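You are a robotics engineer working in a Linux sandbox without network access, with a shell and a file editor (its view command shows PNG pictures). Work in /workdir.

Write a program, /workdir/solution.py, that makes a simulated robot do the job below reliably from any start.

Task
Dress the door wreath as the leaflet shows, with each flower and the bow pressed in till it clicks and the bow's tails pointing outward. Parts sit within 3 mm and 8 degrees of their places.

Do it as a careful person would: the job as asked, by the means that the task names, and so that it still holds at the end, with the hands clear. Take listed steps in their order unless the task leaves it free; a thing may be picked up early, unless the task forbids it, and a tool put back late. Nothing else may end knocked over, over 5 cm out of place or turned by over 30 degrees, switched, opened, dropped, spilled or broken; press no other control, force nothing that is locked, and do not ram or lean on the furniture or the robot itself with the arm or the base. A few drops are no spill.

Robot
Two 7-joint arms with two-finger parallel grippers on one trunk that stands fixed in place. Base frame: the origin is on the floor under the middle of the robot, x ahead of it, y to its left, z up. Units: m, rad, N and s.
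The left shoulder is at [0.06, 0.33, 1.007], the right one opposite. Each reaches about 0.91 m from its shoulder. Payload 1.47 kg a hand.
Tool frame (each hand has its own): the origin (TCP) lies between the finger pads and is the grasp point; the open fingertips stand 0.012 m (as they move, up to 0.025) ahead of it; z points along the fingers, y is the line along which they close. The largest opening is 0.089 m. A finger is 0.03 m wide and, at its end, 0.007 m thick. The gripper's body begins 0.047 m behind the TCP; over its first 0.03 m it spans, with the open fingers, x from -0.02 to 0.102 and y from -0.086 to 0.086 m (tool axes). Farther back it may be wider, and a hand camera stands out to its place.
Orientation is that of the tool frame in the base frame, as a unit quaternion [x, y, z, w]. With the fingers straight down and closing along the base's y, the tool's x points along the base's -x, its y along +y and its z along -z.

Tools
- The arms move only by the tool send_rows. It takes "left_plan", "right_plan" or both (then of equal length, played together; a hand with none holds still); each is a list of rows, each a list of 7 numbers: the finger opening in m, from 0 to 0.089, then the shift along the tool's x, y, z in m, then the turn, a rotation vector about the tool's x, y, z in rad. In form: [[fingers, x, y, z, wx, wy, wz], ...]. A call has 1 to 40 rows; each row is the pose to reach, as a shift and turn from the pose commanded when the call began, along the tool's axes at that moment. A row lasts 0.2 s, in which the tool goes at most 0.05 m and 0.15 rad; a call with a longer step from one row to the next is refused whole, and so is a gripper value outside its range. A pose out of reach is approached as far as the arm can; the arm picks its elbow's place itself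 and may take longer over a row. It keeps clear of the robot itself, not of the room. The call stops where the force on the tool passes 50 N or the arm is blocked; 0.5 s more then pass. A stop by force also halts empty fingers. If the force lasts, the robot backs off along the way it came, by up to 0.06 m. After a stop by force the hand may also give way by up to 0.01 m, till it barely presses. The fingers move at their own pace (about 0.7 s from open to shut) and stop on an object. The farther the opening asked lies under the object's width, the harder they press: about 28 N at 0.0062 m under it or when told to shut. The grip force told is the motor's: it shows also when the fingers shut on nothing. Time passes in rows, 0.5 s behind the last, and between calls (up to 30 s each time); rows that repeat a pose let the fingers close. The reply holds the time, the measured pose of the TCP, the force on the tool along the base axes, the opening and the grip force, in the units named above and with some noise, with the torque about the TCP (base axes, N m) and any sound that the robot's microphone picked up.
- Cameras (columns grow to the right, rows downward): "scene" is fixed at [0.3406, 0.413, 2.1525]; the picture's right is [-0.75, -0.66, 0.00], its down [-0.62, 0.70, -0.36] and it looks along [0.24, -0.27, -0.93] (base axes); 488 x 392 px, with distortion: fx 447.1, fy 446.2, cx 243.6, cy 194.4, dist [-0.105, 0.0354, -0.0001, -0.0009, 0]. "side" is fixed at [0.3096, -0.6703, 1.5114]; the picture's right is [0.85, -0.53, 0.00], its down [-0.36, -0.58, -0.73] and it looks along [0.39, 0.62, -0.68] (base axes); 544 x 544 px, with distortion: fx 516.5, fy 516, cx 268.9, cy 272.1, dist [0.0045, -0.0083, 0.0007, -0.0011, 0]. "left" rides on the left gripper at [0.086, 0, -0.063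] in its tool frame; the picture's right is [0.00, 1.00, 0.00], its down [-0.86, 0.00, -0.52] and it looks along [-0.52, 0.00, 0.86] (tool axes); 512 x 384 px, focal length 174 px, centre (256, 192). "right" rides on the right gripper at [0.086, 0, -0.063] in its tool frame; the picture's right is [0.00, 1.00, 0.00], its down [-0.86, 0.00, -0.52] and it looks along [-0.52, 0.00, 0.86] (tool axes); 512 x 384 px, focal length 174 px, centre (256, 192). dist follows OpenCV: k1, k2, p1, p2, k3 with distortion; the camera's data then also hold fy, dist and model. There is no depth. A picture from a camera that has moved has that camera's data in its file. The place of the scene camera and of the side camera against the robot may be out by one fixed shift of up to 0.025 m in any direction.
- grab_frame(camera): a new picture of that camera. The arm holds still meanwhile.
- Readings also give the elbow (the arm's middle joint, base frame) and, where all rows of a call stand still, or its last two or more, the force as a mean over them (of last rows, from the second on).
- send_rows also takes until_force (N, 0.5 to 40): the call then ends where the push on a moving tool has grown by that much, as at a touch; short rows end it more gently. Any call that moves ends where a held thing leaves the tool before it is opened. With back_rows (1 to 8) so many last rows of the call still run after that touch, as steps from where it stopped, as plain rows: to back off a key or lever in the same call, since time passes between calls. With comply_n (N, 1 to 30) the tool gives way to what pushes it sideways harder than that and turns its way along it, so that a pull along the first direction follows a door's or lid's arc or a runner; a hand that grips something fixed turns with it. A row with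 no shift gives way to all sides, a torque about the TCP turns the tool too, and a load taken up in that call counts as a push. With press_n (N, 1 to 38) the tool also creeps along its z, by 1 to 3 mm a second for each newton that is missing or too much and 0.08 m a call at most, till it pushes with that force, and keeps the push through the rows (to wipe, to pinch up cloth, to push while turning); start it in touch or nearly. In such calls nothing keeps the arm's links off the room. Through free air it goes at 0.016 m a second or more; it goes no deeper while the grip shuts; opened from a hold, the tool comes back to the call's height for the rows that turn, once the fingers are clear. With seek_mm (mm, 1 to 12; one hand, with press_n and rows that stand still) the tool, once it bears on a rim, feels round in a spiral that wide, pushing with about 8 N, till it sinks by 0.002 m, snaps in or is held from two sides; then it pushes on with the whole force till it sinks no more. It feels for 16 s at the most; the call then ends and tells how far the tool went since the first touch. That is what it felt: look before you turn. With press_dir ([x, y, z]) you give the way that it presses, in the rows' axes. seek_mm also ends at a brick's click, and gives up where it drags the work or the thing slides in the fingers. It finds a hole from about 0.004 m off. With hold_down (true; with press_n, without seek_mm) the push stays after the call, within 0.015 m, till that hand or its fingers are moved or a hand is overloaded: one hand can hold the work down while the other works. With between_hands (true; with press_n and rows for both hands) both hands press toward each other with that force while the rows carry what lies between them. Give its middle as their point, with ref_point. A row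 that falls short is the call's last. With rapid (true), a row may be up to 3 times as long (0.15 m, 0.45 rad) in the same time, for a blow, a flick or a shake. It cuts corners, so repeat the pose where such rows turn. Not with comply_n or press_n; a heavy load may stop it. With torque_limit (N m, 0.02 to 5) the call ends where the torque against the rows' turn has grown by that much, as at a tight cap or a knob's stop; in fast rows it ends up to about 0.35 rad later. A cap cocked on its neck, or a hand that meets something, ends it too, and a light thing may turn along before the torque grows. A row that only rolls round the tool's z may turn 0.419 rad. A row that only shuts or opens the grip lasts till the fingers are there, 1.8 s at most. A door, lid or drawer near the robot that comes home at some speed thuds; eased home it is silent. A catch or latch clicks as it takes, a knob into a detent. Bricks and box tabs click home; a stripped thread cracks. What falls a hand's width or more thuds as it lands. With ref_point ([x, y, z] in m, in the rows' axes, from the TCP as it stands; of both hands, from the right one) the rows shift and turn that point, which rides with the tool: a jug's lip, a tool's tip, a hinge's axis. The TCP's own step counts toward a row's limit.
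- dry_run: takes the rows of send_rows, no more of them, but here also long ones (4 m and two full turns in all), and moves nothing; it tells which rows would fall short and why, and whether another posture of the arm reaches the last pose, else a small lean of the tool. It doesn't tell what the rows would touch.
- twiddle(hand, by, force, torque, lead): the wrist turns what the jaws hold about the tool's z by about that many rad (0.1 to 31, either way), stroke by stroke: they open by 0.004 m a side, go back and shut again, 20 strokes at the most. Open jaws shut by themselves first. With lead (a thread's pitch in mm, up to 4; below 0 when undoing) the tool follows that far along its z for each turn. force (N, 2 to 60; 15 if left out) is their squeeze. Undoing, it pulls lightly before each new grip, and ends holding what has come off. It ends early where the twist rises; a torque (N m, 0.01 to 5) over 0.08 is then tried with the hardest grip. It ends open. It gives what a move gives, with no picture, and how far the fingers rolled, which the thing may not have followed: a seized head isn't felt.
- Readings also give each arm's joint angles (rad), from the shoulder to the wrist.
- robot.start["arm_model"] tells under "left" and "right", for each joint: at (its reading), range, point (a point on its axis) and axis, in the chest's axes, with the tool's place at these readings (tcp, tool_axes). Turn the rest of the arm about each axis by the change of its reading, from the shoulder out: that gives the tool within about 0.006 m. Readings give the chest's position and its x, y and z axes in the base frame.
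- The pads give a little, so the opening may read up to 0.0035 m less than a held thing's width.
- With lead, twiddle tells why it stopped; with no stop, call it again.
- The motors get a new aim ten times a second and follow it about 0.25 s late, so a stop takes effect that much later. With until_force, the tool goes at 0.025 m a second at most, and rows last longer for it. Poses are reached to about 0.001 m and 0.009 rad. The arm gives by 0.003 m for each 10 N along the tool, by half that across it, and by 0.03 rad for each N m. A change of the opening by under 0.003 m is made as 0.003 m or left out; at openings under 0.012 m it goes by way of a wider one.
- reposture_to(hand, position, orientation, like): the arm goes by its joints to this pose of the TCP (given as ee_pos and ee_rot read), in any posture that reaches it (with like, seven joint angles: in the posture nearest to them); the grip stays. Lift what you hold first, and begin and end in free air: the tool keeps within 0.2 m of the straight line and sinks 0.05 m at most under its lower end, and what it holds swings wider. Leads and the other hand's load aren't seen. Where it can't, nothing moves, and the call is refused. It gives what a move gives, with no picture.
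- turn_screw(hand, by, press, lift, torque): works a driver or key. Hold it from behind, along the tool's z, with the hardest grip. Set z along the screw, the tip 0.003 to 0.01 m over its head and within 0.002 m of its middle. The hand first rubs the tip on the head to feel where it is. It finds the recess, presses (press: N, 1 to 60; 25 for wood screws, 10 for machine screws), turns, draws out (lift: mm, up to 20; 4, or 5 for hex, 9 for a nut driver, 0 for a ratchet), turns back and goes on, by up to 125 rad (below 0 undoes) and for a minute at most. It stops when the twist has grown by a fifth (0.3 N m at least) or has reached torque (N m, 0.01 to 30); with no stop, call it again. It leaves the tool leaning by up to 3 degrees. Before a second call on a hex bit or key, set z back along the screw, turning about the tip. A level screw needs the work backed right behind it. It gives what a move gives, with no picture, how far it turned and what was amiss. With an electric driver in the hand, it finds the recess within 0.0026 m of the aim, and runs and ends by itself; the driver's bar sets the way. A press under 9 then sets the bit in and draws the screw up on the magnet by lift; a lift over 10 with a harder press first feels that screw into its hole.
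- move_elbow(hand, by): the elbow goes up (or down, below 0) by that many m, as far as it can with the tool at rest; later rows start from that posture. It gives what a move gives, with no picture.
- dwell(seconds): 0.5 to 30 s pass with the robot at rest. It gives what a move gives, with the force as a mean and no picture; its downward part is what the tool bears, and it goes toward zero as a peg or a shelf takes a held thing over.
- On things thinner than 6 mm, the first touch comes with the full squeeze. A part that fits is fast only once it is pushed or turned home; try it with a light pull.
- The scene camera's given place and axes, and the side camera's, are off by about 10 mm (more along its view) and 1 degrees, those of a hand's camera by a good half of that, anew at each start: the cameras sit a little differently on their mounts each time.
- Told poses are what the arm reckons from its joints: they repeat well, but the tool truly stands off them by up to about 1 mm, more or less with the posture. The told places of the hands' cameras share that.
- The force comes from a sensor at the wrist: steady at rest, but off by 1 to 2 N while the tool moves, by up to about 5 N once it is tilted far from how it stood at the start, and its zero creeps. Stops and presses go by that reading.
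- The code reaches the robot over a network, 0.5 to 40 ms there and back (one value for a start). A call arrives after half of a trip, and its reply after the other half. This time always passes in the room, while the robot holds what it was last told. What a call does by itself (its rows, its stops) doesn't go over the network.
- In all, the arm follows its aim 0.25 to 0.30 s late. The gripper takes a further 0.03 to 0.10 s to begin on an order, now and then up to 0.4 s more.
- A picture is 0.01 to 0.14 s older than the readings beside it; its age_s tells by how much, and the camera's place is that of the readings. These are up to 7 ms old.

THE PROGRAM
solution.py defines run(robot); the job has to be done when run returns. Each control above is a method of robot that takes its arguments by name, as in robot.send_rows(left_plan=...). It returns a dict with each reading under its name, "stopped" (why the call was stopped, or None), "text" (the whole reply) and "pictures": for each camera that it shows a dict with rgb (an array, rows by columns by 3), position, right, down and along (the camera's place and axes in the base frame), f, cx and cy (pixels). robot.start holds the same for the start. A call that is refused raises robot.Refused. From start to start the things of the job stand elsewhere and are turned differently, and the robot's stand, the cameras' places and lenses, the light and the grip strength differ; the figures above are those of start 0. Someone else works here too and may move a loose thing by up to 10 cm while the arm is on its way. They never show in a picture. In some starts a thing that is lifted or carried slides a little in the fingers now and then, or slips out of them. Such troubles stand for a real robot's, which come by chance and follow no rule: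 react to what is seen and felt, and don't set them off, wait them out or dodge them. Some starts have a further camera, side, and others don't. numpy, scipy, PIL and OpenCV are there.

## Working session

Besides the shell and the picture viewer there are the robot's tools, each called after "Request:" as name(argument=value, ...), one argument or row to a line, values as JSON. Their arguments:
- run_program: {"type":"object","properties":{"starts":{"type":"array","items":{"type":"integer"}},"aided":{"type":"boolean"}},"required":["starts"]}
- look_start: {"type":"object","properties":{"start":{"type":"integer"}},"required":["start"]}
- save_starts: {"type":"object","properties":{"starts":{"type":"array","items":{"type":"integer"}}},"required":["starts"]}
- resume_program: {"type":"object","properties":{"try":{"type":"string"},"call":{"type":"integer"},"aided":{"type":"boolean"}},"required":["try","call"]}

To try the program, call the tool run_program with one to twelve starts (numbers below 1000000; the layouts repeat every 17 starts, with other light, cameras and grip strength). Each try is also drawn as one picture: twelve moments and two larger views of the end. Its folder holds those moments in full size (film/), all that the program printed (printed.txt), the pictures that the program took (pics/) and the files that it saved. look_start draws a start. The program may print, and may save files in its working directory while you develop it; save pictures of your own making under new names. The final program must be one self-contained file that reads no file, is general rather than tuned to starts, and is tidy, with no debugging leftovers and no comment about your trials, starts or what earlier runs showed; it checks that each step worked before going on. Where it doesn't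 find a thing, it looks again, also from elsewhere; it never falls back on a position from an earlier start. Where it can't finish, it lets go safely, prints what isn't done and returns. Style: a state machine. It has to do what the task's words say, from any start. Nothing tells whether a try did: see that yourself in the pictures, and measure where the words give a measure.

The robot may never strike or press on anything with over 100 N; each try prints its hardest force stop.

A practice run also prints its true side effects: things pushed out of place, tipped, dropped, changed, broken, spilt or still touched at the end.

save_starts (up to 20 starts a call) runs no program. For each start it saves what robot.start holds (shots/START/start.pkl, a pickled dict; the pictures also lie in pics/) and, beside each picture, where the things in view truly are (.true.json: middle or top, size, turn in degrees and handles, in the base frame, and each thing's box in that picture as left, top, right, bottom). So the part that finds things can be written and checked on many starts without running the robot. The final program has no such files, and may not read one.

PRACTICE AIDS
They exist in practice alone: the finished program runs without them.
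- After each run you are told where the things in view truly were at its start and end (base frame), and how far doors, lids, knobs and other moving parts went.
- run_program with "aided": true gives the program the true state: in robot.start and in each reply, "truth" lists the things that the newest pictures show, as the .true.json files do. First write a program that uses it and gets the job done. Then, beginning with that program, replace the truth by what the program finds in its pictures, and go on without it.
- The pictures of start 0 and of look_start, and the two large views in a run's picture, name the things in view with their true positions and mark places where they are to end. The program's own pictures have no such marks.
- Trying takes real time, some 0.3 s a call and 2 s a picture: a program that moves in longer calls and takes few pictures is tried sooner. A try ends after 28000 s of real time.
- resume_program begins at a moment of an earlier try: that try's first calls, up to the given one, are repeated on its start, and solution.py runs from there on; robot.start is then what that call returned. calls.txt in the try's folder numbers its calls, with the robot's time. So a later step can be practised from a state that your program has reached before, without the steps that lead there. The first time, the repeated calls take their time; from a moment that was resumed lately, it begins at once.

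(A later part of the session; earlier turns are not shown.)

```bash
cd /workdir && cat sol/60_fit.py sol/70_plan.py
```

```text
# ---------------------------------------------------------------------------- seeing parts

def spot_parts(view, kind, table):
    """Rough places of the heads of this kind that a picture shows, each with how clear it is."""
    chart = Chart([0.71, view.camera[1, 3], table + min(kind.head[2], 0.026)], (0.27, 0.4), 0.002)
    rgb = view.sample(chart.points)
    patch = shade(rgb, kind.colours[0])
    match = chart.rings(patch, (0, 0.9 * kind.patch, 1.0), (kind.patch + 0.005, kind.patch + 0.012, -0.8))
    if kind is DAISY:
        match -= chart.rings(1 - shade(rgb, "white"), (0.009, 0.015, 0.6))
    if kind.name.endswith("rose"):
        match -= chart.rings(shade(rgb, "red"), (0, 0.02, 1.0))
    peaks = np.argwhere((match == cv2.dilate(match, np.ones((21, 21)))) & (match > 0.24))
    return [(chart.point(peak), match[tuple(peak)]) for peak in peaks]


class Window:
    """A square cut from a picture round a part, for matching the part's outline.

    Poses are taken in `frame`: the base frame, or the tool frame of a hand that holds the part.
    """
    HALF, CELL, FINE = 52, 0.001, 4

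    def __init__(self, view, kind, centre, frame=np.eye(4), loose=False):
        camera = view.camera
        sight = carry(frame, centre) - camera[:3, 3]
        camera = pose(camera[:3, 3], turn(swing(camera[:3, 2], unit(sight))) @ camera[:3, :3])
        self.kind, self.depth = kind, np.linalg.norm(sight)
        self.loose = loose              # taken by the other hand, whose place is known less well
        self.from_frame = np.linalg.inv(camera) @ frame
        self.v, self.u = (np.mgrid[-self.HALF:self.HALF, -self.HALF:self.HALF] + 0.5) * self.CELL
        self.rgb = view.sample(carry(camera, np.dstack([self.u, self.v, np.full_like(self.u, self.depth)])))
        self.seen = np.dstack([shade(self.rgb, colour) for colour in kind.colours])
        hidden = cv2.erode(blackness(self.rgb), np.ones((2, 2)))
        self.weight = 1 - cv2.dilate(hidden, np.ones((4, 4)))[..., None]
        self.stem_only = loose and kind.round       # petals seen edge-on have no clear outline
        if self.stem_only:
            self.weight = self.weight * np.float32([0, 1])

    def draw(self, part, shift=(0, 0)):
        local = pose([*shift, 0]) @ self.from_frame @ part
        canvas = np.zeros((2 * self.HALF * self.FINE,) * 2 + (3,), np.uint8)
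        pieces = [(carry(local, points), colour) for points, colour in self.kind.pieces]
        for points, colour in sorted(pieces, key=lambda piece: -np.linalg.norm(piece[0].mean(0))):
            cells = points[:, :2] / np.maximum(points[:, 2:], 0.01) * self.depth / self.CELL + self.HALF
            outline = cv2.convexHull(np.round(8 * (cells * self.FINE - 0.5)).astype(np.int32))
            cv2.fillConvexPoly(canvas, outline, [255 * (colour == k) for k in range(3)], cv2.LINE_8, 3)
        small = cv2.resize(canvas, (2 * self.HALF,) * 2, interpolation=cv2.INTER_AREA)
        return small[..., :len(self.kind.colours)] * np.float32(1 / 255)

    def errors(self, part, blur, shift=(0, 0)):
        return cv2.GaussianBlur((self.draw(part, shift) - self.seen) * self.weight, (0, 0), blur).ravel()

    def overlap(self, part, shift=(0, 0)):
        """How well, from 0 to 1, the drawn part and the colours in and near it agree."""
        drawn = self.draw(part, shift)
        near = cv2.dilate(drawn, np.ones((9, 9))).reshape(drawn.shape) * self.weight
        return np.sum(np.minimum(drawn, self.seen) * near) / (np.sum(np.maximum(drawn, self.seen) * near) + 1)

    def ray(self):
        """A point of the part, with the camera's place and the plane square to its sight of that point."""
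        point, patch = (0.016 * UP, 0.016) if self.stem_only else (self.kind.head, self.kind.patch)
        colour = self.seen[..., int(self.stem_only)] ** 2
        if self.kind is DAISY and not self.stem_only:
            colour = colour * cv2.blur(shade(self.rgb, "white"), (25, 25)) ** 3
        middle = np.zeros(2)
        for margin in (0.02, 0.012, 0.006, 0.004):
            mass = colour * (np.hypot(self.u - middle[0], self.v - middle[1]) < patch + margin) + 1e-9
            middle = np.array([np.sum(mass * self.u), np.sum(mass * self.v)]) / mass.sum()
        camera = np.linalg.inv(self.from_frame)
        line = camera[:3, :3] @ unit(np.r_[middle, self.depth])
        return point, camera[:3, 3], np.eye(3) - np.outer(line, line)


class Fit:
    """A part's pose as matched to some windows, each loose one with a shift of its own."""

    def __init__(self, windows, part, shifts=None):
        self.windows, self.part, self.kind = windows, part, windows[0].kind
        self.shifts = np.zeros((len(windows), 2)) if shifts is None else shifts

    def errors(self, blur):
        return np.concatenate([window.errors(self.part, blur, shift) for window, shift in zip(self.windows, self.shifts)]
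                              + [self.shifts.ravel() / 0.001])

    def misfit(self, blur=1.5):
        return float(np.sum(self.errors(blur) ** 2))

    def quality(self):
        return min(window.overlap(self.part, shift) for window, shift in zip(self.windows, self.shifts))

    def nudged(self, shift=(0, 0, 0), spin=(0, 0, 0), shifts=0):
        """The fit with the part moved along, and turned about, its own axes at its head."""
        head = pose(self.kind.head)
        part = self.part @ head @ pose(shift, turn(spin)) @ np.linalg.inv(head)
        return Fit(self.windows, part, self.shifts + shifts)

    def refined(self, blurs, tilting=True):
        """A better fit nearby, by one damped Gauss-Newton step for each blur."""
        def tried(change):
            return fit.nudged(change[:3], change[3:6], change[6:].reshape(-1, 2))

        free = [True] * 3 + [tilting] * 2 + [not self.kind.round] + [w.loose for w in self.windows for _ in "uv"]
        steps = np.diag([0.0006] * 3 + [0.035] * 3 + [0.0006] * self.shifts.size)[free]
        fit = self
        for blur in blurs:
            slopes = np.array([tried(step / 2).errors(blur) - tried(-step / 2).errors(blur) for step in steps])
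            change = np.linalg.solve(slopes @ slopes.T + 0.01 * np.eye(len(steps)), -slopes @ fit.errors(blur))
            change *= 8 / max(8, np.abs(change).max())
            fit = min((tried(share * change @ steps) for share in (0, 0.5, 1, 2)), key=lambda f: f.misfit(blur))
        return fit


def best_fit(open_windows, kind, guess, rotations):
    """Match a part whose head is near `guess`, starting from the likeliest of these rotations."""
    def at_guess(rotation):
        return pose(guess - rotation @ kind.head, rotation)

    def on_rays(rotation):
        pulls = [(eye - rotation @ point, plane) for point, eye, plane in rays]
        pulls.append((at_guess(rotation)[:3, 3], 0.01 * np.eye(3)))
        return pose(np.linalg.solve(sum(plane for _, plane in pulls), sum(plane @ foot for foot, plane in pulls)), rotation)

    rays = [window.ray() for window in open_windows(guess)]
    windows = open_windows(carry(on_rays(rotations[0]), kind.head))
    trials = [Fit(windows, place(rotation)) for place in (on_rays, at_guess) for rotation in rotations]
    trials = sorted(trials, key=lambda trial: trial.misfit(2.5))[:3] + trials[:1]
    return min((trial.refined((2.5, 2.5, 1.5)) for trial in trials), key=Fit.misfit).refined((1.5, 0.8, 0.8, 0.8))


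def resting_turns(kind):
    """Rotations in which a part may have come to rest."""
    if kind is COLLAR:
        return [turn(UP * angle) for angle in np.arange(5) * 2 * np.pi / 35]
    spins = [turn(UP * angle) for angle in np.arange(16) * np.pi / 8]
    leaning = [spin @ turn([0, kind.lean, 0]) for spin in spins]
    if kind is BOW:
        return spins + leaning + [spin @ turn([0, -rad(70), 0]) for spin in spins]
    return [np.eye(3), turn([np.pi, 0, 0])] + leaning


def fit_resting(views, kind, guess):
    """Match a part that lies or stands near `guess`; a slight tilt counts only if it shows clearly."""
    fit = best_fit(lambda head: [Window(view, kind, head) for view in views], kind, guess, resting_turns(kind))
    if tilt(fit.part) < rad(22):
        righting = fit.part[:3, :3].T @ swing(fit.part[:3, 2], UP)
        upright = fit.nudged(spin=righting).refined((0.8, 0.8), tilting=False)
        if upright.misfit(0.8) < 1.3 * fit.misfit(0.8):
            return upright
    return fit


def fit_held(kind, expected, own_view, other_views):
    """Match a held part in the tool frame; `other_views` pairs pictures with the holder's poses."""
    def open_windows(head):
        return [Window(own_view, kind, head, own_view.tool)] + [
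            Window(view, kind, head, tool, loose=True) for view, tool in other_views]

    spins = (0,) if kind.round else (0, -0.3, 0.3)
    rotations = [turn([0, pitch, 0]) @ expected[:3, :3] @ turn(UP * spin)
                 for pitch in (0, -0.3, 0.3, -0.6, 0.6, -0.9, 0.9) for spin in spins]
    fit = best_fit(open_windows, kind, carry(expected, kind.head), rotations)
    # The holder's own camera cannot tell the distance well: take the one that needs the least shifts.
    sight = fit.windows[0].from_frame[2, :3]
    across = np.array([window.from_frame[:2, :3] @ sight for window in fit.windows])
    slide = np.sum(across * fit.shifts) / np.sum(across ** 2)
    return Fit(fit.windows, moved(fit.part, slide * sight), fit.shifts - slide * across)


# ---------------------------------------------------------------------------- planning

RACK_HEIGHT, PLATE_HEIGHT = 0.020, 0.009
FINGER_HALF_WIDTH = 0.015
APPROACH = 0.035
DETOUR = 4.0            # the cost of laying a part down and taking it anew


def hand_points(closed, opened):
    """Points on the hand's outside in the tool frame, with the fingers anywhere between two gaps."""
    tip = fingertip(closed)
    end = [(x, tip) for x in (-0.011, -0.005, 0, 0.005, 0.011)]
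    end += [(side * x, tip - back) for side in (1, -1) for x, back in ((0.014, 0.001), (0.015, 0.004))]
    points = [(x, y, z) for x, z in end for y in (closed / 2 + 0.001, opened / 2 + 0.002, opened / 2 + 0.007)]
    points += [(x, y, tip - back) for x in (-0.015, 0, 0.015) for back in (0.009, 0.016, 0.026)
               for y in (closed / 2 + 0.001, opened / 2 + 0.012)]
    points += [(x, opened / 2 + out, z) for x in (-0.018, 0.018) for out, z in ((0.025, -0.015), (0.05, -0.045))]
    points += [(x, y, z) for x, half, z in ((0.024, 0.052, -0.047), (-0.024, 0.052, -0.047), (0.102, 0.013, -0.047),
                                            (-0.056, 0.021, -0.078), (-0.056, 0.021, -0.098), (-0.056, 0.021, -0.116),
                                            (-0.05, 0.04, -0.16), (-0.055, 0.05, -0.22)) for y in (0, half / 2, half)]
    return np.concatenate([np.array(points) * [1, side, 1] for side in (1, -1)])


class Relief:
    """The heights of the things round a place."""

    def __init__(self, centre, wreath, placed):
        self.table = wreath.table
        self.chart = Chart([*centre[:2], self.table], 0.2, 0.002)
        self.heights = np.full(self.chart.points.shape[:2], self.table, np.float32)
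        self.from_middle = self.distance(wreath.centre)
        self.add(self.from_middle < 0.147, self.table + PLATE_HEIGHT)
        self.add((self.from_middle > 0.083) & (self.from_middle < 0.147), self.table + RACK_HEIGHT)
        for socket in range(SOCKETS):
            self.add(self.distance(wreath.top(socket)) < 0.007, wreath.top(socket)[2])
        for kind, socket in placed:
            top = wreath.top(socket)
            self.add(self.distance(top) < kind.radius, top[2] - kind.seat + kind.height)

    def distance(self, point):
        return np.linalg.norm(self.chart.points[..., :2] - point[:2], axis=-1)

    def add(self, mask, height):
        grown = cv2.dilate(mask.astype(np.uint8), np.ones((3, 3))) > 0
        self.heights[grown] = np.maximum(self.heights[grown], height)

    def hull(self, cells):
        mask = np.zeros(self.heights.shape, np.uint8)
        return cv2.fillConvexPoly(mask, cv2.convexHull(np.round(cells[:, ::-1]).astype(np.int32)), 1)

    def add_seen(self, views, kind, part):
        """Add the racks and the loose parts, other than this one, that all the pictures agree on."""
        def agreed(colour, rise):
            shots = [view.sample(self.chart.points + rise * UP) for view in views]
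            shades = np.array([shade(rgb, colour) for rgb in shots])
            hidden = np.array([blackness(rgb) for rgb in shots])
            return (np.maximum(shades, hidden).min(0) > 0.5) & (shades.max(0) > 0.5)

        def cleaned(mask, size=3):
            return cv2.morphologyEx((mask & (self.from_middle > 0.15)).astype(np.uint8), cv2.MORPH_OPEN, np.ones((size, size)))

        count, labels = cv2.connectedComponents(cleaned(agreed("wood", RACK_HEIGHT), 5))
        for label in range(1, count):
            self.add(self.hull(np.argwhere(labels == label)), self.table + RACK_HEIGHT)
        own = cv2.dilate(self.hull(self.chart.index(carry(part, kind.points))), np.ones((5, 5))) > 0
        for other in KINDS:
            rises = (0.003,) if other is COLLAR else (0.016, 0.023, 0.03, 0.037)
            mask = cleaned(np.any([agreed(other.colours[0], rise) for rise in rises], axis=0) & ~own)
            if other is DAISY:          # only its small core has a colour
                gerberas = cv2.dilate(cv2.morphologyEx(mask, cv2.MORPH_OPEN, disc(6)), disc(5))
                mask = cv2.dilate(mask * (1 - gerberas), disc(8)) * ~own
            self.add(mask, self.table + other.height + (0 if other is COLLAR else 0.004))

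    def clearance(self, positions, rotations, points):
        """For each pose, the height of its lowest point over what is under that point."""
        world = positions[:, None] + points @ rotations.transpose(0, 2, 1)
        return np.min(world[..., 2] - self.chart.lookup(self.heights, world), axis=1)


def attitudes(twists, pitches, rolls):
    """Every combination of these angles, as rows, and its tool axes."""
    angles = np.array(list(product(twists, pitches, rolls)))
    level = Rotation.from_rotvec(angles[:, :1] * UP).as_matrix() @ attitude(0.0)
    return angles, level @ Rotation.from_rotvec(angles[:, [2, 1]] @ np.eye(3)[:2]).as_matrix()


def reach_cost(arm, positions, rotations, lift):
    """How awkward each tool pose is for the arm, there and lifted; infinite if out of its reach."""
    fingers = rotations[:, :, 2]
    slack = np.minimum(arm.slack(positions, fingers), arm.slack(positions + lift * UP, fingers))
    level = rotations[:, :, 0] + fingers * rotations[:, 2:, 0] / (1.0001 - fingers[:, 2:])
    twist = np.abs(wrapped(bearing(level) - arm.azimuth(positions)))
    pitch, roll = np.arcsin(rotations[:, 2, 0]), np.abs(np.arcsin(rotations[:, 2, 1]))
    cost = (ramp(slack, 0.015, 0.0) ** 2 + 0.4 * (twist / rad(90)) ** 2 + 0.3 * (pitch / rad(45)) ** 2
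            + 2 * ramp(pitch, rad(48), rad(68)) + ramp(pitch, rad(-10), rad(-30)) + 0.5 * (roll / rad(20)) ** 2)
    possible = (slack > 0.0012) & (twist < TWIST_RANGE) & (fingers[:, 2] < -np.cos(rad(68))) & (pitch > rad(-31))
    return np.where(possible, cost, np.inf)


@dataclass
class Grasp:
    hold: Hold
    tool: np.ndarray
    opening: float
    cost: float

    def above(self):
        """Where the fingers start from: straight up, as far as they can with the part between them."""
        closing = self.tool[:3, 1]
        return moved(self.tool, APPROACH * unit(UP - closing * closing[2]))


def plan_grasps(arm, kind, part, relief):
    """Ways to take a part, the best first."""
    axis = part[:3, 2]
    line = bearing(part[:3, 0] if kind is BOW else axis) if kind is BOW or tilt(part) > rad(20) else arm.azimuth(part[:3, 3])
    _, axes = attitudes(line + rad(np.arange(0, 360, 10)), rad(np.arange(-30, 61, 5)), rad(np.arange(-25, 26, 5)))
    grasps = []
    for hold in kind.holds:
        pinch = carry(part, hold.height * UP)
        closing = axes[:, :, 1]
        skew = np.arcsin(np.abs(closing @ axis)) if hold.across is None else np.arccos(
            np.minimum(np.abs(closing @ part[:3, :3] @ hold.across), 1))
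        rotations, skew = axes[skew < hold.skew], skew[skew < hold.skew]
        best = np.full(len(rotations), np.inf)
        chosen = [None] * len(rotations)
        for side, depth in product((0, -0.006, 0.006, -0.0105, 0.0105), (0.004, 0.0055, 0.007, 0.009)):
            positions = pinch - rotations @ [side, 0, fingertip(hold.width) - depth]
            cost = (reach_cost(arm, positions, rotations, APPROACH) + 1.5 * (skew / hold.skew) ** 2 + 3 * (skew / rad(30)) ** 2
                    + 0.6 * (side / 0.0105) ** 2 + 1.5 * ((depth - hold.depth) / 0.005) ** 2)
            for spare in (0.014, 0.008):
                live = np.flatnonzero(cost < best)
                points = hand_points(hold.width, hold.width + spare)
                clearance = relief.clearance(positions[live], rotations[live], points)
                if hold.floor is not None:
                    lowest = np.min(points @ (axis @ rotations[live]).T, axis=0) + (positions[live] - part[:3, 3]) @ axis
                    clearance[lowest < hold.floor] = -1
                total = cost[live] + ramp(clearance, 0.004, 0.0) + (0.014 - spare) / 0.008
                for n, value in zip(live[clearance > 0.0005], total[clearance > 0.0005]):
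                    if value < best[n]:
                        best[n], chosen[n] = value, Grasp(hold, pose(positions[n], rotations[n]), hold.width + spare, value)
        grasps += [grasp for grasp in chosen if grasp is not None]
    return sorted(grasps, key=lambda grasp: grasp.cost)


@dataclass
class Placing:
    """A tool pose with the held part's foot at the top of its socket, and how deep it may go."""
    tool: np.ndarray
    depth: float
    cost: float


RELEASE = 0.008         # how much wider than a part the fingers open to let it go


def plan_placings(arm, kind, held, gap, wreath, socket, relief):
    """Ways to put a held part on its socket, the best first; `held` is its pose in the tool frame."""
    spins = rad(np.arange(0, 360, 10))
    upright = Rotation.from_rotvec(np.outer(wreath.outward(socket) + spins, UP)).as_matrix()
    rotations = upright @ held[:3, :3].T
    positions = wreath.top(socket) - rotations @ held[:3, 3]
    spare = relief.clearance(positions, rotations, hand_points(gap, gap + RELEASE)) - 0.002
    cost = reach_cost(arm, positions - 0.012 * UP, rotations, 0.03) + 1.5 * ramp(spare, min(kind.seat, 0.014), 0.005)
    if kind is BOW:
        cost[1:] += 1.5             # it would have to be turned in its socket
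    return [Placing(pose(positions[n], rotations[n]), min(spare[n], kind.seat - 0.004), cost[n])
            for n in np.argsort(cost) if np.isfinite(cost[n]) and spare[n] > 0.006]



def best_grasps(arm, kind, part, relief, wreath, socket, round_socket):
    """Grasps with the cost of taking and placing the part, the best first."""
    found, lowest = [], np.inf
    for grasp in plan_grasps(arm, kind, part, relief):
        if grasp.cost > lowest + 0.5:
            break
        held = np.linalg.inv(grasp.tool) @ part
        placings = plan_placings(arm, kind, held, grasp.hold.width, wreath, socket, round_socket)
        found.append((grasp.cost + min([placing.cost for placing in placings[:1]] + [DETOUR]), grasp))
        lowest = min(lowest, found[-1][0])
    return sorted(found, key=lambda entry: entry[0])


def plan_setdowns(arm, kind, held, gap, spot, relief):
    """Ways to lay a held part down on a spot, as (cost, tool pose, pose that it comes to rest in)."""
    _, rotations = attitudes(rad(np.arange(0, 360, 10)), rad(np.arange(-30, 61, 5)), rad(np.arange(-25, 26, 5)))
    turned = rotations @ held[:3, :3]
    lean = np.arccos(np.clip(turned[:, 2, 2], -1, 1))
    lowest = np.min(turned[:, 2] @ kind.points.T, axis=1)
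    feet = spot - turned @ (0.6 * kind.head) * [1, 1, 0] - np.outer(lowest, UP)
    positions = feet - rotations @ held[:3, 3]
    cost = reach_cost(arm, positions, rotations, APPROACH) + ((lean - kind.lean) / rad(20 if kind.lean else 5)) ** 2
    live = np.flatnonzero(np.isfinite(cost))
    cost[live[relief.clearance(positions[live], rotations[live], hand_points(gap, gap + RELEASE)) < 0.001]] = np.inf
    directions = np.round(bearing(turned[:, :, 2]) / rad(30)) % 12 * (kind.lean > 0)
    setdowns = []
    for direction in np.unique(directions[np.isfinite(cost)]):
        n = np.argmin(np.where(directions == direction, cost, np.inf))
        resting = turn(UP * direction * rad(30)) @ turn([0, kind.lean, 0])
        foot = spot - resting @ (0.6 * kind.head) * [1, 1, 0] - UP * np.min(kind.points @ resting[2])
        setdowns.append((cost[n], pose(positions[n], rotations[n]), pose(foot, resting)))
    return setdowns
```

```bash
cd /workdir && cat sol/80_job.py; cat dev/tail_log.py; cat mk.sh
```

```text
# ---------------------------------------------------------------------------- the job

# Places to look over the table from, as (x, y on the arm's side, z, twist and pitch in degrees).
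SURVEYS = [
    [(0.50, 0.52, 1.0, 0, 40), (0.50, 0.28, 1.0, 0, 40), (0.50, 0.04, 1.0, 0, 40)],
    [(0.66, 0.60, 0.96, 0, 32), (0.68, 0.40, 0.96, 0, 32), (0.68, 0.20, 0.96, 0, 32), (0.52, 0.08, 0.96, 0, 25)],
    [(0.50, 0.58, 0.94, 30, 20), (0.50, 0.40, 0.94, 0, 15), (0.50, 0.22, 0.94, 0, 15), (0.66, 0.06, 0.94, -40, 30)],
]
# Calibration pictures of the wreath: twist and pitch in degrees, distance, and how far short they aim.
CALIBRATION = [(0, 30, 0.24, 0), (65, 30, 0.2, 0.03), (40, 0, 0.2, 0.05), (-40, 0, 0.2, 0.05),
               (-65, 30, 0.2, 0.03), (0, 25, 0.17, 0.06), (0, 42, 0.2, 0.03)]
MOST_TROUBLES = 14          # with one part
GOOD_MATCH = 0.45
# Where to try a part round the measured place of its socket.
TAPS = [np.zeros(3)] + [radius * heading(k * 2 * np.pi / count)
                        for radius, count in ((0.0014, 6), (0.0028, 10)) for k in range(count)]


class State(Enum):
    PREPARE = auto()        # find the wreath and calibrate both hand cameras on it
    NEXT = auto()           # take the leaflet's next line
    SEARCH = auto()         # find a part of that kind
    INSPECT = auto()        # see from close by how it lies
    PICK = auto()
    MEASURE = auto()        # see with the other hand how it sits in the fingers
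    STAGE = auto()          # lay it down in the wreath's middle, to take it in a better way
    INSERT = auto()
    CHECK = auto()          # see that it stands in its socket
    ALIGN = auto()          # turn the bow's tails outward
    PRESS = auto()
    REVIEW = auto()         # look over the finished wreath
    RECOVER = auto()
    FINISH = auto()
    END = auto()


@dataclass
class Step:
    """A line of the leaflet, and how far the work on it has come."""
    kind: Kind
    socket: int
    spot: np.ndarray = None         # the rough place of its head
    part: np.ndarray = None         # its pose where it rests
    relief: Relief = None           # what is round it there
    held: np.ndarray = None         # its pose in the tool frame
    troubles: int = 0
    searches: int = 0
    stagings: int = 0
    misses: int = 0                 # tries that did not find the socket's hole


class Job:
    def __init__(self, robot):
        self.link = Link(robot)
        self.arms = [Arm(self.link, "left"), Arm(self.link, "right")]
        self.wreaths = {}
        self.placed = []
        self.step = Step(*LEAFLET[0])
        self.overviews, self.visited, self.surveys = [], [], 0

    def run(self):
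        state = State.PREPARE
        while state is not State.END:
            try:
                state = getattr(self, state.name.lower())()
            except Trouble as trouble:
                print(f"{self.step.kind.name}, {state.name.lower()}: {trouble}")
                self.step.troubles += 1
                state = State.RECOVER if self.step.troubles < MOST_TROUBLES else State.FINISH

    # ------------------------------------------------------------------------ helpers

    @property
    def wreath(self):
        return self.wreaths[self.arm]

    def other(self, arm):
        return self.arms[1 - self.arms.index(arm)]

    def park(self, arm):
        goal = pose([0.45, 0.40 * arm.sign, 0.98], attitude(0, rad(20)))
        if arm.miss(goal) > 0.03:
            arm.travel(goal, within=0.02)

    def take(self, arm):
        """Work with this arm, with the other one out of its way."""
        self.park(self.other(arm))
        self.arm = arm

    def survey(self, arm, places):
        self.take(arm)
        views = []
        for x, y, z, twist, pitch in places:
            arm.travel(arm.within_reach(pose([x, y * arm.sign, z], attitude(rad(twist) * arm.sign, rad(pitch)))), within=0.02)
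            views.append(arm.look())
        return views

    def spots(self, views):
        """Loose parts of the wanted kind in these pictures."""
        kind = self.step.kind
        found = [entry for view in views for entry in spot_parts(view, kind, self.wreath.table)]
        taken = [(self.wreath.top(socket), other.radius + 0.008) for other, socket in self.placed
                 if other is not COLLAR or kind is COLLAR]
        return [(spot, clear) for spot, clear in found if all(apart(spot, top) > reach for top, reach in taken)]

    def close_up(self, target, back, side):
        arm, azimuth = self.arm, self.arm.azimuth(target)
        pitch = rad(np.interp(apart(target, arm.shoulder), [0.7, 0.85], [20, 42]))
        aim = target - back * heading(azimuth) + side * heading(azimuth + np.pi / 2)
        arm.travel(arm.viewpoint(aim, 0.15, attitude(azimuth, pitch), self.wreath.table + 0.11), within=0.01)
        return arm.look()

    def round_socket(self):
        return Relief(self.wreath.top(self.step.socket), self.wreath, self.placed)

    def placings(self):
        step = self.step
        return plan_placings(self.arm, step.kind, step.held, self.arm.gap + 0.002, self.wreath, step.socket, self.round_socket())

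    def seated(self):
        """The pose that the part is to end in."""
        step = self.step
        return pose(self.wreath.top(step.socket) - step.kind.seat * UP, turn(UP * self.wreath.outward(step.socket)))

    def sight(self, view):
        """The top of the step's socket as a picture shows it; follows any turn of the wreath."""
        filled = [socket for kind, socket in self.placed if kind is not COLLAR]
        rough = align_sockets(view, self.wreath, np.setdiff1d(np.arange(SOCKETS), filled), 0, 0.2, 0)
        top = sight_socket(view, rough.top(self.step.socket), 0.004)
        if top is None:
            raise Trouble("its socket is not to be seen")
        change = wrapped(bearing(top - self.wreath.centre) - self.wreath.outward(self.step.socket))
        for wreath in self.wreaths.values():
            wreath.angle += change
        return top

    def rise(self, height=APPROACH):
        self.arm.move(self.arm.within_reach(moved(self.arm.pose, height * UP), 0.0005), step=0.012, within=0.01)

    def let_go(self):
        self.arm.set_gap(self.arm.gap + 0.002 + RELEASE)
        self.step.held = None
        self.rise()

    def seize(self, grasps):
        """Take the part by the first of these grasps that the arm can do; False if the part has gone."""
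        arm, step = self.arm, self.step
        for grasp in grasps[:4]:
            if arm.get_to(grasp.above(), grasp.tool):
                break
        else:
            raise Trouble("there is no way to take it")
        arm.set_gap(grasp.opening)
        if Window(arm.look(), step.kind, carry(step.part, step.kind.head)).overlap(step.part) < 0.3:
            raise Trouble("it is no longer where it was seen")
        arm.move(grasp.above(), within=0.001)
        if arm.feel(grasp.tool):
            if arm.miss(grasp.tool) > 0.0035:
                raise Trouble("the fingers met something on the way down")
            arm.move(moved(arm.pose, 0.001 * UP))
        if not arm.grip(grasp.hold):
            arm.set_gap(grasp.opening)
            raise Trouble("the fingers did not get hold of it")
        step.held = np.linalg.inv(arm.pose) @ step.part

    def lower(self, mouth, depth):
        """Try the held part in its socket from this pose; tell whether it went in, else lift it off."""
        arm = self.arm
        arm.move(moved(mouth, 0.005 * UP), step=0.01, within=0.0007)
        free = np.array(arm.read("contact_force"))
        for _ in range(4):
            touched = arm.feel(moved(mouth, -depth * UP), force=3, step=0.0015)
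            sunk = mouth[2, 3] - arm.pose[2, 3]
            if not touched or sunk > depth - 0.0015:
                return True
            push = (arm.read("contact_force") - free) * [1, 1, 0]
            if sunk < 0 or np.linalg.norm(push) < 0.6:
                break
            mouth = moved(mouth, 0.0008 * unit(push))       # it binds: give way
        arm.move(moved(arm.pose, (sunk + 0.005) * UP), step=0.01)
        return False

    # ------------------------------------------------------------------------ states

    def prepare(self):
        for arm in self.arms:
            if arm in self.wreaths:
                continue
            views = self.survey(arm, SURVEYS[self.step.troubles % len(SURVEYS)])
            rough = next(filter(None, map(find_wreath, reversed(views))), None)
            if rough is None:
                raise Trouble("the wreath is not to be seen")
            azimuth, shots, offsets = arm.azimuth(rough.centre), [], []
            for twist, pitch, distance, short in CALIBRATION:
                aim, rotation = rough.centre - short * heading(azimuth), attitude(azimuth + rad(twist), rad(pitch))
                arm.travel(arm.viewpoint(aim, distance, rotation, NOMINAL_TABLE + 0.1), within=0.02)
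                shots.append(arm.look())
                offsets.append(arm.pose[:3, 3] - shots[-1].told[:3, 3])
            arm.told_offset = np.mean(offsets, axis=0)
            wreath = calibrate(arm, shots, rough)
            if wreath is None:
                raise Trouble("the sockets are not clear in the pictures")
            self.wreaths[arm] = wreath
            self.overviews += views
        return State.NEXT

    def next(self):
        left = [line for line in LEAFLET if line not in self.placed]
        if not left:
            return State.REVIEW
        self.step = Step(*left[0])
        return State.SEARCH

    def search(self):
        step = self.step
        side = np.sign(np.sin(self.wreath.outward(step.socket) + 0.1))

        def far_side(spot):
            return (spot[1] - self.wreath.centre[1]) * side < -0.1

        while True:
            spots = [(spot, clear - far_side(spot)) for spot, clear in self.spots(self.overviews)
                     if all(kind is not step.kind or apart(spot, place) > 0.03 for kind, place in self.visited)]
            if spots:
                step.spot, merit = max(spots, key=lambda entry: entry[1])
                if not far_side(step.spot) or step.searches:
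                    self.visited.append((step.kind, step.spot))
                    return State.INSPECT
            if step.searches > 2 * len(SURVEYS):
                return State.FINISH
            places = SURVEYS[step.searches % len(SURVEYS)]
            step.searches += 1
            self.overviews = [view for arm in sorted(self.arms, key=lambda arm: arm.sign * side) for view in self.survey(arm, places)]
            self.visited = []

    def inspect(self):
        step = self.step
        top = self.wreath.top(step.socket)
        self.take(min(self.arms, key=lambda arm: apart(step.spot, arm.shoulder) + 0.3 * apart(top, arm.shoulder)))
        self.arm.set_gap(OPEN)
        views = [self.close_up(step.spot, 0.07, 0)]
        near = [(clear - 5 * apart(spot, step.spot), spot) for spot, clear in self.spots(views) if apart(spot, step.spot) < 0.14]
        if near:
            step.spot = max(near, key=lambda entry: entry[0])[1]
        views += [self.close_up(step.spot, 0, side) for side in (0.07, -0.07)]
        fit = fit_resting(views, step.kind, step.spot)
        if fit.quality() < GOOD_MATCH:
            near = [spot for spot, _ in self.spots(views[-1:]) if 0.015 < apart(spot, step.spot) < 0.14]
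            step.spot = min(near, key=lambda spot: apart(spot, step.spot), default=None)
            raise Trouble("the close pictures do not show it")
        step.part, step.spot = fit.part, carry(fit.part, step.kind.head)
        self.visited.append((step.kind, step.spot))
        step.relief = Relief(step.spot, self.wreath, self.placed)
        step.relief.add_seen(views, step.kind, step.part)
        return State.PICK

    def pick(self):
        step = self.step
        ranked = best_grasps(self.arm, step.kind, step.part, step.relief, self.wreath, step.socket, self.round_socket())
        self.seize([grasp for _, grasp in ranked])
        self.rise()
        return State.MEASURE

    def measure(self):
        arm, watcher, step = self.arm, self.other(self.arm), self.step
        station = self.wreath.centre + [-0.12, 0.1 * arm.sign, 0.118]
        sight, dip = rad(70) * arm.sign, rad(22)
        eye = station - 0.15 * (np.cos(dip) * heading(sight) - np.sin(dip) * UP)
        rotation = attitude(sight, rad(61))
        raised = dip * (step.kind is not COLLAR)
        lean = np.arctan2(step.held[0, 2], -step.held[2, 2])
        shown = []
        for turned in (attitude(sight, np.clip(lean - raised, -rad(20), rad(20))),
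                       attitude(sight - arm.sign * np.pi / 2, rad(15), -arm.sign * raised)):
            arm.travel(pose(station - turned @ carry(step.held, step.kind.head), turned))
            if not shown:
                watcher.set_gap(0)
                watcher.travel(pose(eye - rotation @ CAMERA_MOUNT[:3, 3], rotation), within=0.01)
            shown.append((watcher.look(), moved(arm.pose, self.wreaths[watcher].centre - self.wreath.centre)))
        fit = fit_held(step.kind, step.held, arm.look(), shown)
        self.park(watcher)
        if fit.quality() < GOOD_MATCH:
            raise Trouble("it is not clear how it sits in the fingers")
        step.held = fit.part
        placings = self.placings()
        return State.INSERT if placings and (placings[0].cost < DETOUR or step.stagings) else State.STAGE

    def stage(self):
        arm, step = self.arm, self.step
        step.stagings += 1
        spot = self.wreath.centre - 0.02 * heading(arm.azimuth(self.wreath.centre))
        spot[2] = self.wreath.table + PLATE_HEIGHT
        relief = Relief(spot, self.wreath, self.placed)
        taker = min(self.arms, key=lambda hand: apart(spot, hand.shoulder) + 0.3 * apart(self.wreath.top(step.socket), hand.shoulder))

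        def whole_cost(setdown):
            cost, _, resting = setdown
            again = best_grasps(taker, step.kind, resting, relief, self.wreath, step.socket, self.round_socket())
            return cost + (again[0][0] if again else 3 * DETOUR)

        for _, tool, resting in sorted(plan_setdowns(arm, step.kind, step.held, arm.gap, spot, relief), key=whole_cost)[:4]:
            if arm.get_to(moved(tool, 0.02 * UP), tool):
                arm.feel(moved(tool, -0.002 * UP), step=0.002)
                self.let_go()
                step.spot = carry(resting, step.kind.head)
                return State.INSPECT
        raise Trouble("there is no way to lay it down")

    def insert(self):
        arm, step = self.arm, self.step
        twist, pitch, _ = attitude_angles(self.placings()[0].tool[:3, :3])
        rotation = attitude(twist, np.clip(pitch, rad(10), rad(40)))
        aim = self.wreath.top(step.socket) - 0.02 * rotation[:, 0]
        arm.travel(arm.viewpoint(aim, 0.18, rotation, self.wreath.table + 0.125), within=0.01)
        error = self.sight(arm.look()) - self.wreath.top(step.socket)
        for placing in self.placings()[:4]:
            mouth = moved(placing.tool, error)
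            if arm.get_to(moved(mouth, 0.025 * UP), moved(mouth, -placing.depth * UP)):
                break
        else:
            raise Trouble("there is no way to its socket")
        for offset in TAPS[:len(TAPS) if step.misses else 7]:
            if self.lower(moved(mouth, offset), placing.depth):
                self.let_go()
                step.spot = carry(self.seated(), step.kind.head)
                return State.CHECK
        step.misses += 1
        raise Trouble("it did not go into its socket")

    def check(self):
        step, seated = self.step, self.seated()
        self.arm.set_gap(OPEN)
        views = [self.close_up(step.spot, 0.02, side) for side in (0.05, -0.05)]
        fit = fit_resting(views, step.kind, step.spot)
        head = carry(fit.part, step.kind.head[2] * UP) - carry(seated, step.kind.head[2] * UP)
        if fit.quality() < GOOD_MATCH or np.linalg.norm(head[:2]) > 0.005 or abs(head[2]) > 0.006:
            raise Trouble("it does not stand in its socket")
        step.part = fit.part
        if step.kind is COLLAR:
            self.placed.append((step.kind, step.socket))
            return State.NEXT
        if step.kind is BOW and abs(wrapped(bearing(fit.part[:3, 0]) - bearing(seated[:3, 0]))) > rad(3):
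            return State.ALIGN
        return State.PRESS

    def align(self):
        arm, step = self.arm, self.step
        relief, stem = self.round_socket(), pose(step.part[:3, 3])
        error = wrapped(self.wreath.outward(step.socket) - bearing(step.part[:3, 0]))
        turns = np.array([stem @ pose(rotation=turn(UP * angle)) @ np.linalg.inv(stem) for angle in np.linspace(0, error, 13)])

        def cost(grasp):
            tools = turns @ grasp.tool
            positions, rotations = tools[:, :3, 3], tools[:, :3, :3]
            points = hand_points(grasp.hold.width, grasp.hold.width + RELEASE)
            blocked = relief.clearance(positions, rotations, points).min() < 0.001
            return np.inf if blocked else grasp.cost + reach_cost(arm, positions, rotations, APPROACH).max()

        ranked = sorted(((cost(grasp), grasp) for grasp in plan_grasps(arm, BOW, step.part, relief)), key=lambda entry: entry[0])
        self.seize([grasp for cost, grasp in ranked if np.isfinite(cost)])
        arm.move(*(turns @ arm.pose))
        self.let_go()
        return State.CHECK

    def press(self):
        arm, step = self.arm, self.step
        top = carry(self.seated(), step.kind.height * UP)
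        tips = hand_points(0, 0)
        for pitch in rad(np.arange(0, 56, 5)):
            rotation = attitude(arm.azimuth(top), pitch)
            lowest = rotation @ [-0.011 * (pitch > 0), 0, fingertip(0) - 0.004] - 0.004 * UP
            touch = pose(top - lowest, rotation)
            if arm.slack(touch[:3, 3] - 0.015 * UP, rotation[:, 2]) > 0.008:
                break
        arm.set_gap(0)
        if not arm.get_to(moved(touch, 0.008 * UP), moved(touch, -0.01 * UP)):
            raise Trouble("there is no way to press it")
        clicks = self.link.clicks
        for force in (8, 13, 19):
            touched = arm.feel(moved(touch, -0.018 * UP), force=force, step=0.001)
            arm.move(moved(touch, 0.006 * UP), step=0.01)
            if self.link.clicks > clicks or not touched:
                break
        if self.link.clicks == clicks:
            raise Trouble("it did not click")
        self.placed.append((step.kind, step.socket))
        return State.NEXT

    def review(self):
        return State.FINISH

    def recover(self):
        if len(self.wreaths) < len(self.arms):
            return State.PREPARE
        step = self.step
        self.park(self.other(self.arm))
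        if step.held is not None and self.arm.holds():
            self.rise()
            return State.MEASURE
        if step.held is not None:
            step.spot = carry(self.arm.pose @ step.held, step.kind.head)
            step.spot[2], step.held = self.wreath.table + 0.025, None
        self.rise()
        return State.SEARCH if step.spot is None else State.INSPECT

    def finish(self):
        for arm in self.arms:
            try:
                self.park(arm)
            except Trouble as trouble:
                print(f"the {arm.side} hand could not withdraw: {trouble}")
        left = [f"{kind.name} on socket {socket}" for kind, socket in LEAFLET if (kind, socket) not in self.placed]
        print("Not done: " + ", ".join(left) if left else "The wreath is dressed.")
        return State.END


def run(robot):
    Job(robot).run()


# ---- dev logging
import pickle, time, traceback
np.set_printoptions(precision=4, suppress=True, linewidth=200)
LOG=[]; CUR={'state':'','job':None,'truth':[]}
def _t():
    return f"[{CUR['job'].link.reading['time_s']:.0f}]"
def _ang(T): return np.degrees(attitude_angles(T[:3,:3])).round().astype(int)
def _truth(kind,near):
    T=[t for t in CUR['truth'] or [] if all(w in t['name'] for w in kind.name.split())]
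    return min(T,key=lambda t:np.linalg.norm(np.array(t['centre'])-near)) if T else None
def _cmp(kind,part):
    c=carry(part,[0.013*(kind is BOW),0,kind.height/2]); t=_truth(kind,c)
    s=f"at {c.round(3)} tilt {np.degrees(tilt(part)):.0f}"
    if t and np.linalg.norm(c-t['centre'])<0.05:
        s+=f" | err {((c-t['centre'])*1000).round(1)} true tilt {t['tilt']}"
        if kind is BOW: s+=f" yawerr {np.degrees(wrapped(bearing(part[:3,0])-rad(t['yaw']-90))):.1f}"
    return s
def _look(self):
    r=self.link.robot.grab_frame(camera=self.side); pic=r['pictures'][self.side]; CUR['truth']=r.get('truth')
    v=View(pic,self); v.n=len(LOG); v.truth=r.get('truth'); p=dict(pic); p['rgb']=cv2.imencode('.png',pic['rgb'])[1] if KEEP else None
    j=CUR['job']
    LOG.append(dict(tag=CUR['state'],side=self.side,pic=p,tool=self.pose,gap=self.gap,truth=r.get('truth'),kind=j.step.kind.name,socket=j.step.socket,time=self.link.reading['time_s']))
    return v
Arm.look=_look
FITS=[]
_fr=fit_resting
def fit_resting(views,kind,guess):
    f=_fr(views,kind,guess); CUR['truth']=sum([v.truth or [] for v in views[::-1][:1]],[])
    FITS.append(dict(what='rest',views=[v.n for v in views],kind=kind.name,guess=guess,part=f.part,q=f.quality(),state=CUR['state']))
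    print(f"   fit #{views[0].n} q{f.quality():.2f}",_cmp(kind,f.part)); return f
_fh=fit_held
def fit_held(kind,expected,own,others):
    f=_fh(kind,expected,own,others); CUR['truth']=own.truth or others[-1][0].truth
    FITS.append(dict(what='held',own=own.n,others=[(v.n,T) for v,T in others],kind=kind.name,expected=expected,part=f.part,shift=f.shifts,q=f.quality()))
    print(f"   held #{others[0][0].n} q{[round(float(w.overlap(f.part,sh)),2) for w,sh in zip(f.windows,f.shifts)]} foot moved {((f.part-expected)[:3,3]*1000).round(1)} turned {np.degrees(swing(expected[:3,2],f.part[:3,2])).round()} shift {(f.shifts[1:].ravel()*1000).round(1)}",_cmp(kind,own.tool@f.part)); return f
_feel=Arm.feel
def _f(self,goal,force=2.0,step=0.004):
    F0=np.array(self.read('contact_force')); r=_feel(self,goal,force,step)
    print(f"   feel {force} {r} {_ang(goal)} left {((self.pose-goal)[:3,3]*1000).round(1)} dF {(self.read('contact_force')-F0).round(1)}"); return r
Arm.feel=_f
_grip=Arm.grip
def _g(self,hold):
    r=_grip(self,hold); print(f"   grip {r} w{hold.width} asked {self.asked_gap:.4f} gap {self.gap} f {self.grip_force}"); return r
Arm.grip=_g
_rep=Arm.reposture
def _r(self,goal,*a):
    J=np.round(self.read('joint angles'),1); r=_rep(self,goal,*a); print('   reposture',self.side,r,goal[:3,3].round(2),_ang(goal),J); return r
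Arm.reposture=_r
_send=Link.send
def _s(self,**o):
    r=_send(self,**o)
    for l in r['text'].split('\n'):
        if 'heard' in l: print('   ',_t(),l[:100])
    if r['stopped'] and 'until_force' not in o: print('   STOP',_t(),r['stopped'][:200])
    return r
Link.send=_s
_sight=Job.sight
def _si(self,view):
    b=self.wreath.top(self.step.socket); r=_sight(self,view); print('   socket',r.round(4),'moved',((r-b)*1000).round(1)); return r
Job.sight=_si
def _wrap(name):
    f=getattr(Job,name)
    def g(self):
        CUR['state']=name
        if name=='search': print(_t(),'==',self.step.kind.name,self.step.socket)
        elif name!='next': print(' ',_t(),name,self.arm.side[0])
        if name=='next' and len(self.placed)>=LIMIT: return State.FINISH
        return f(self)
    setattr(Job,name,g)
for _st in State:
    if _st is not State.END: _wrap(_st.name.lower())
KEEP=True; LIMIT=99
def run(robot):
    j=CUR['job']=Job(robot); t0=time.time()
    try: j.run()
    except Exception: traceback.print_exc(); print(traceback.format_exc())
    print(' '*1500)
    print('real',round(time.time()-t0),'pictures',len(LOG))
    pickle.dump(dict(log=LOG,fits=FITS,cal={a.side:(a.mount,a.told_offset,j.wreaths[a].centre,j.wreaths[a].angle,j.wreaths[a].radius) for a in j.arms if a in j.wreaths}),open('log.pkl','wb'))
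#!/bin/sh
# usage: mk.sh [extra python]  -> solution.py with dev logging
cat sol/*.py dev/tail_log.py > solution.py; echo "$1" >> solution.py; python -m pyflakes solution.py 2>/dev/null; python -c "import solution"
```

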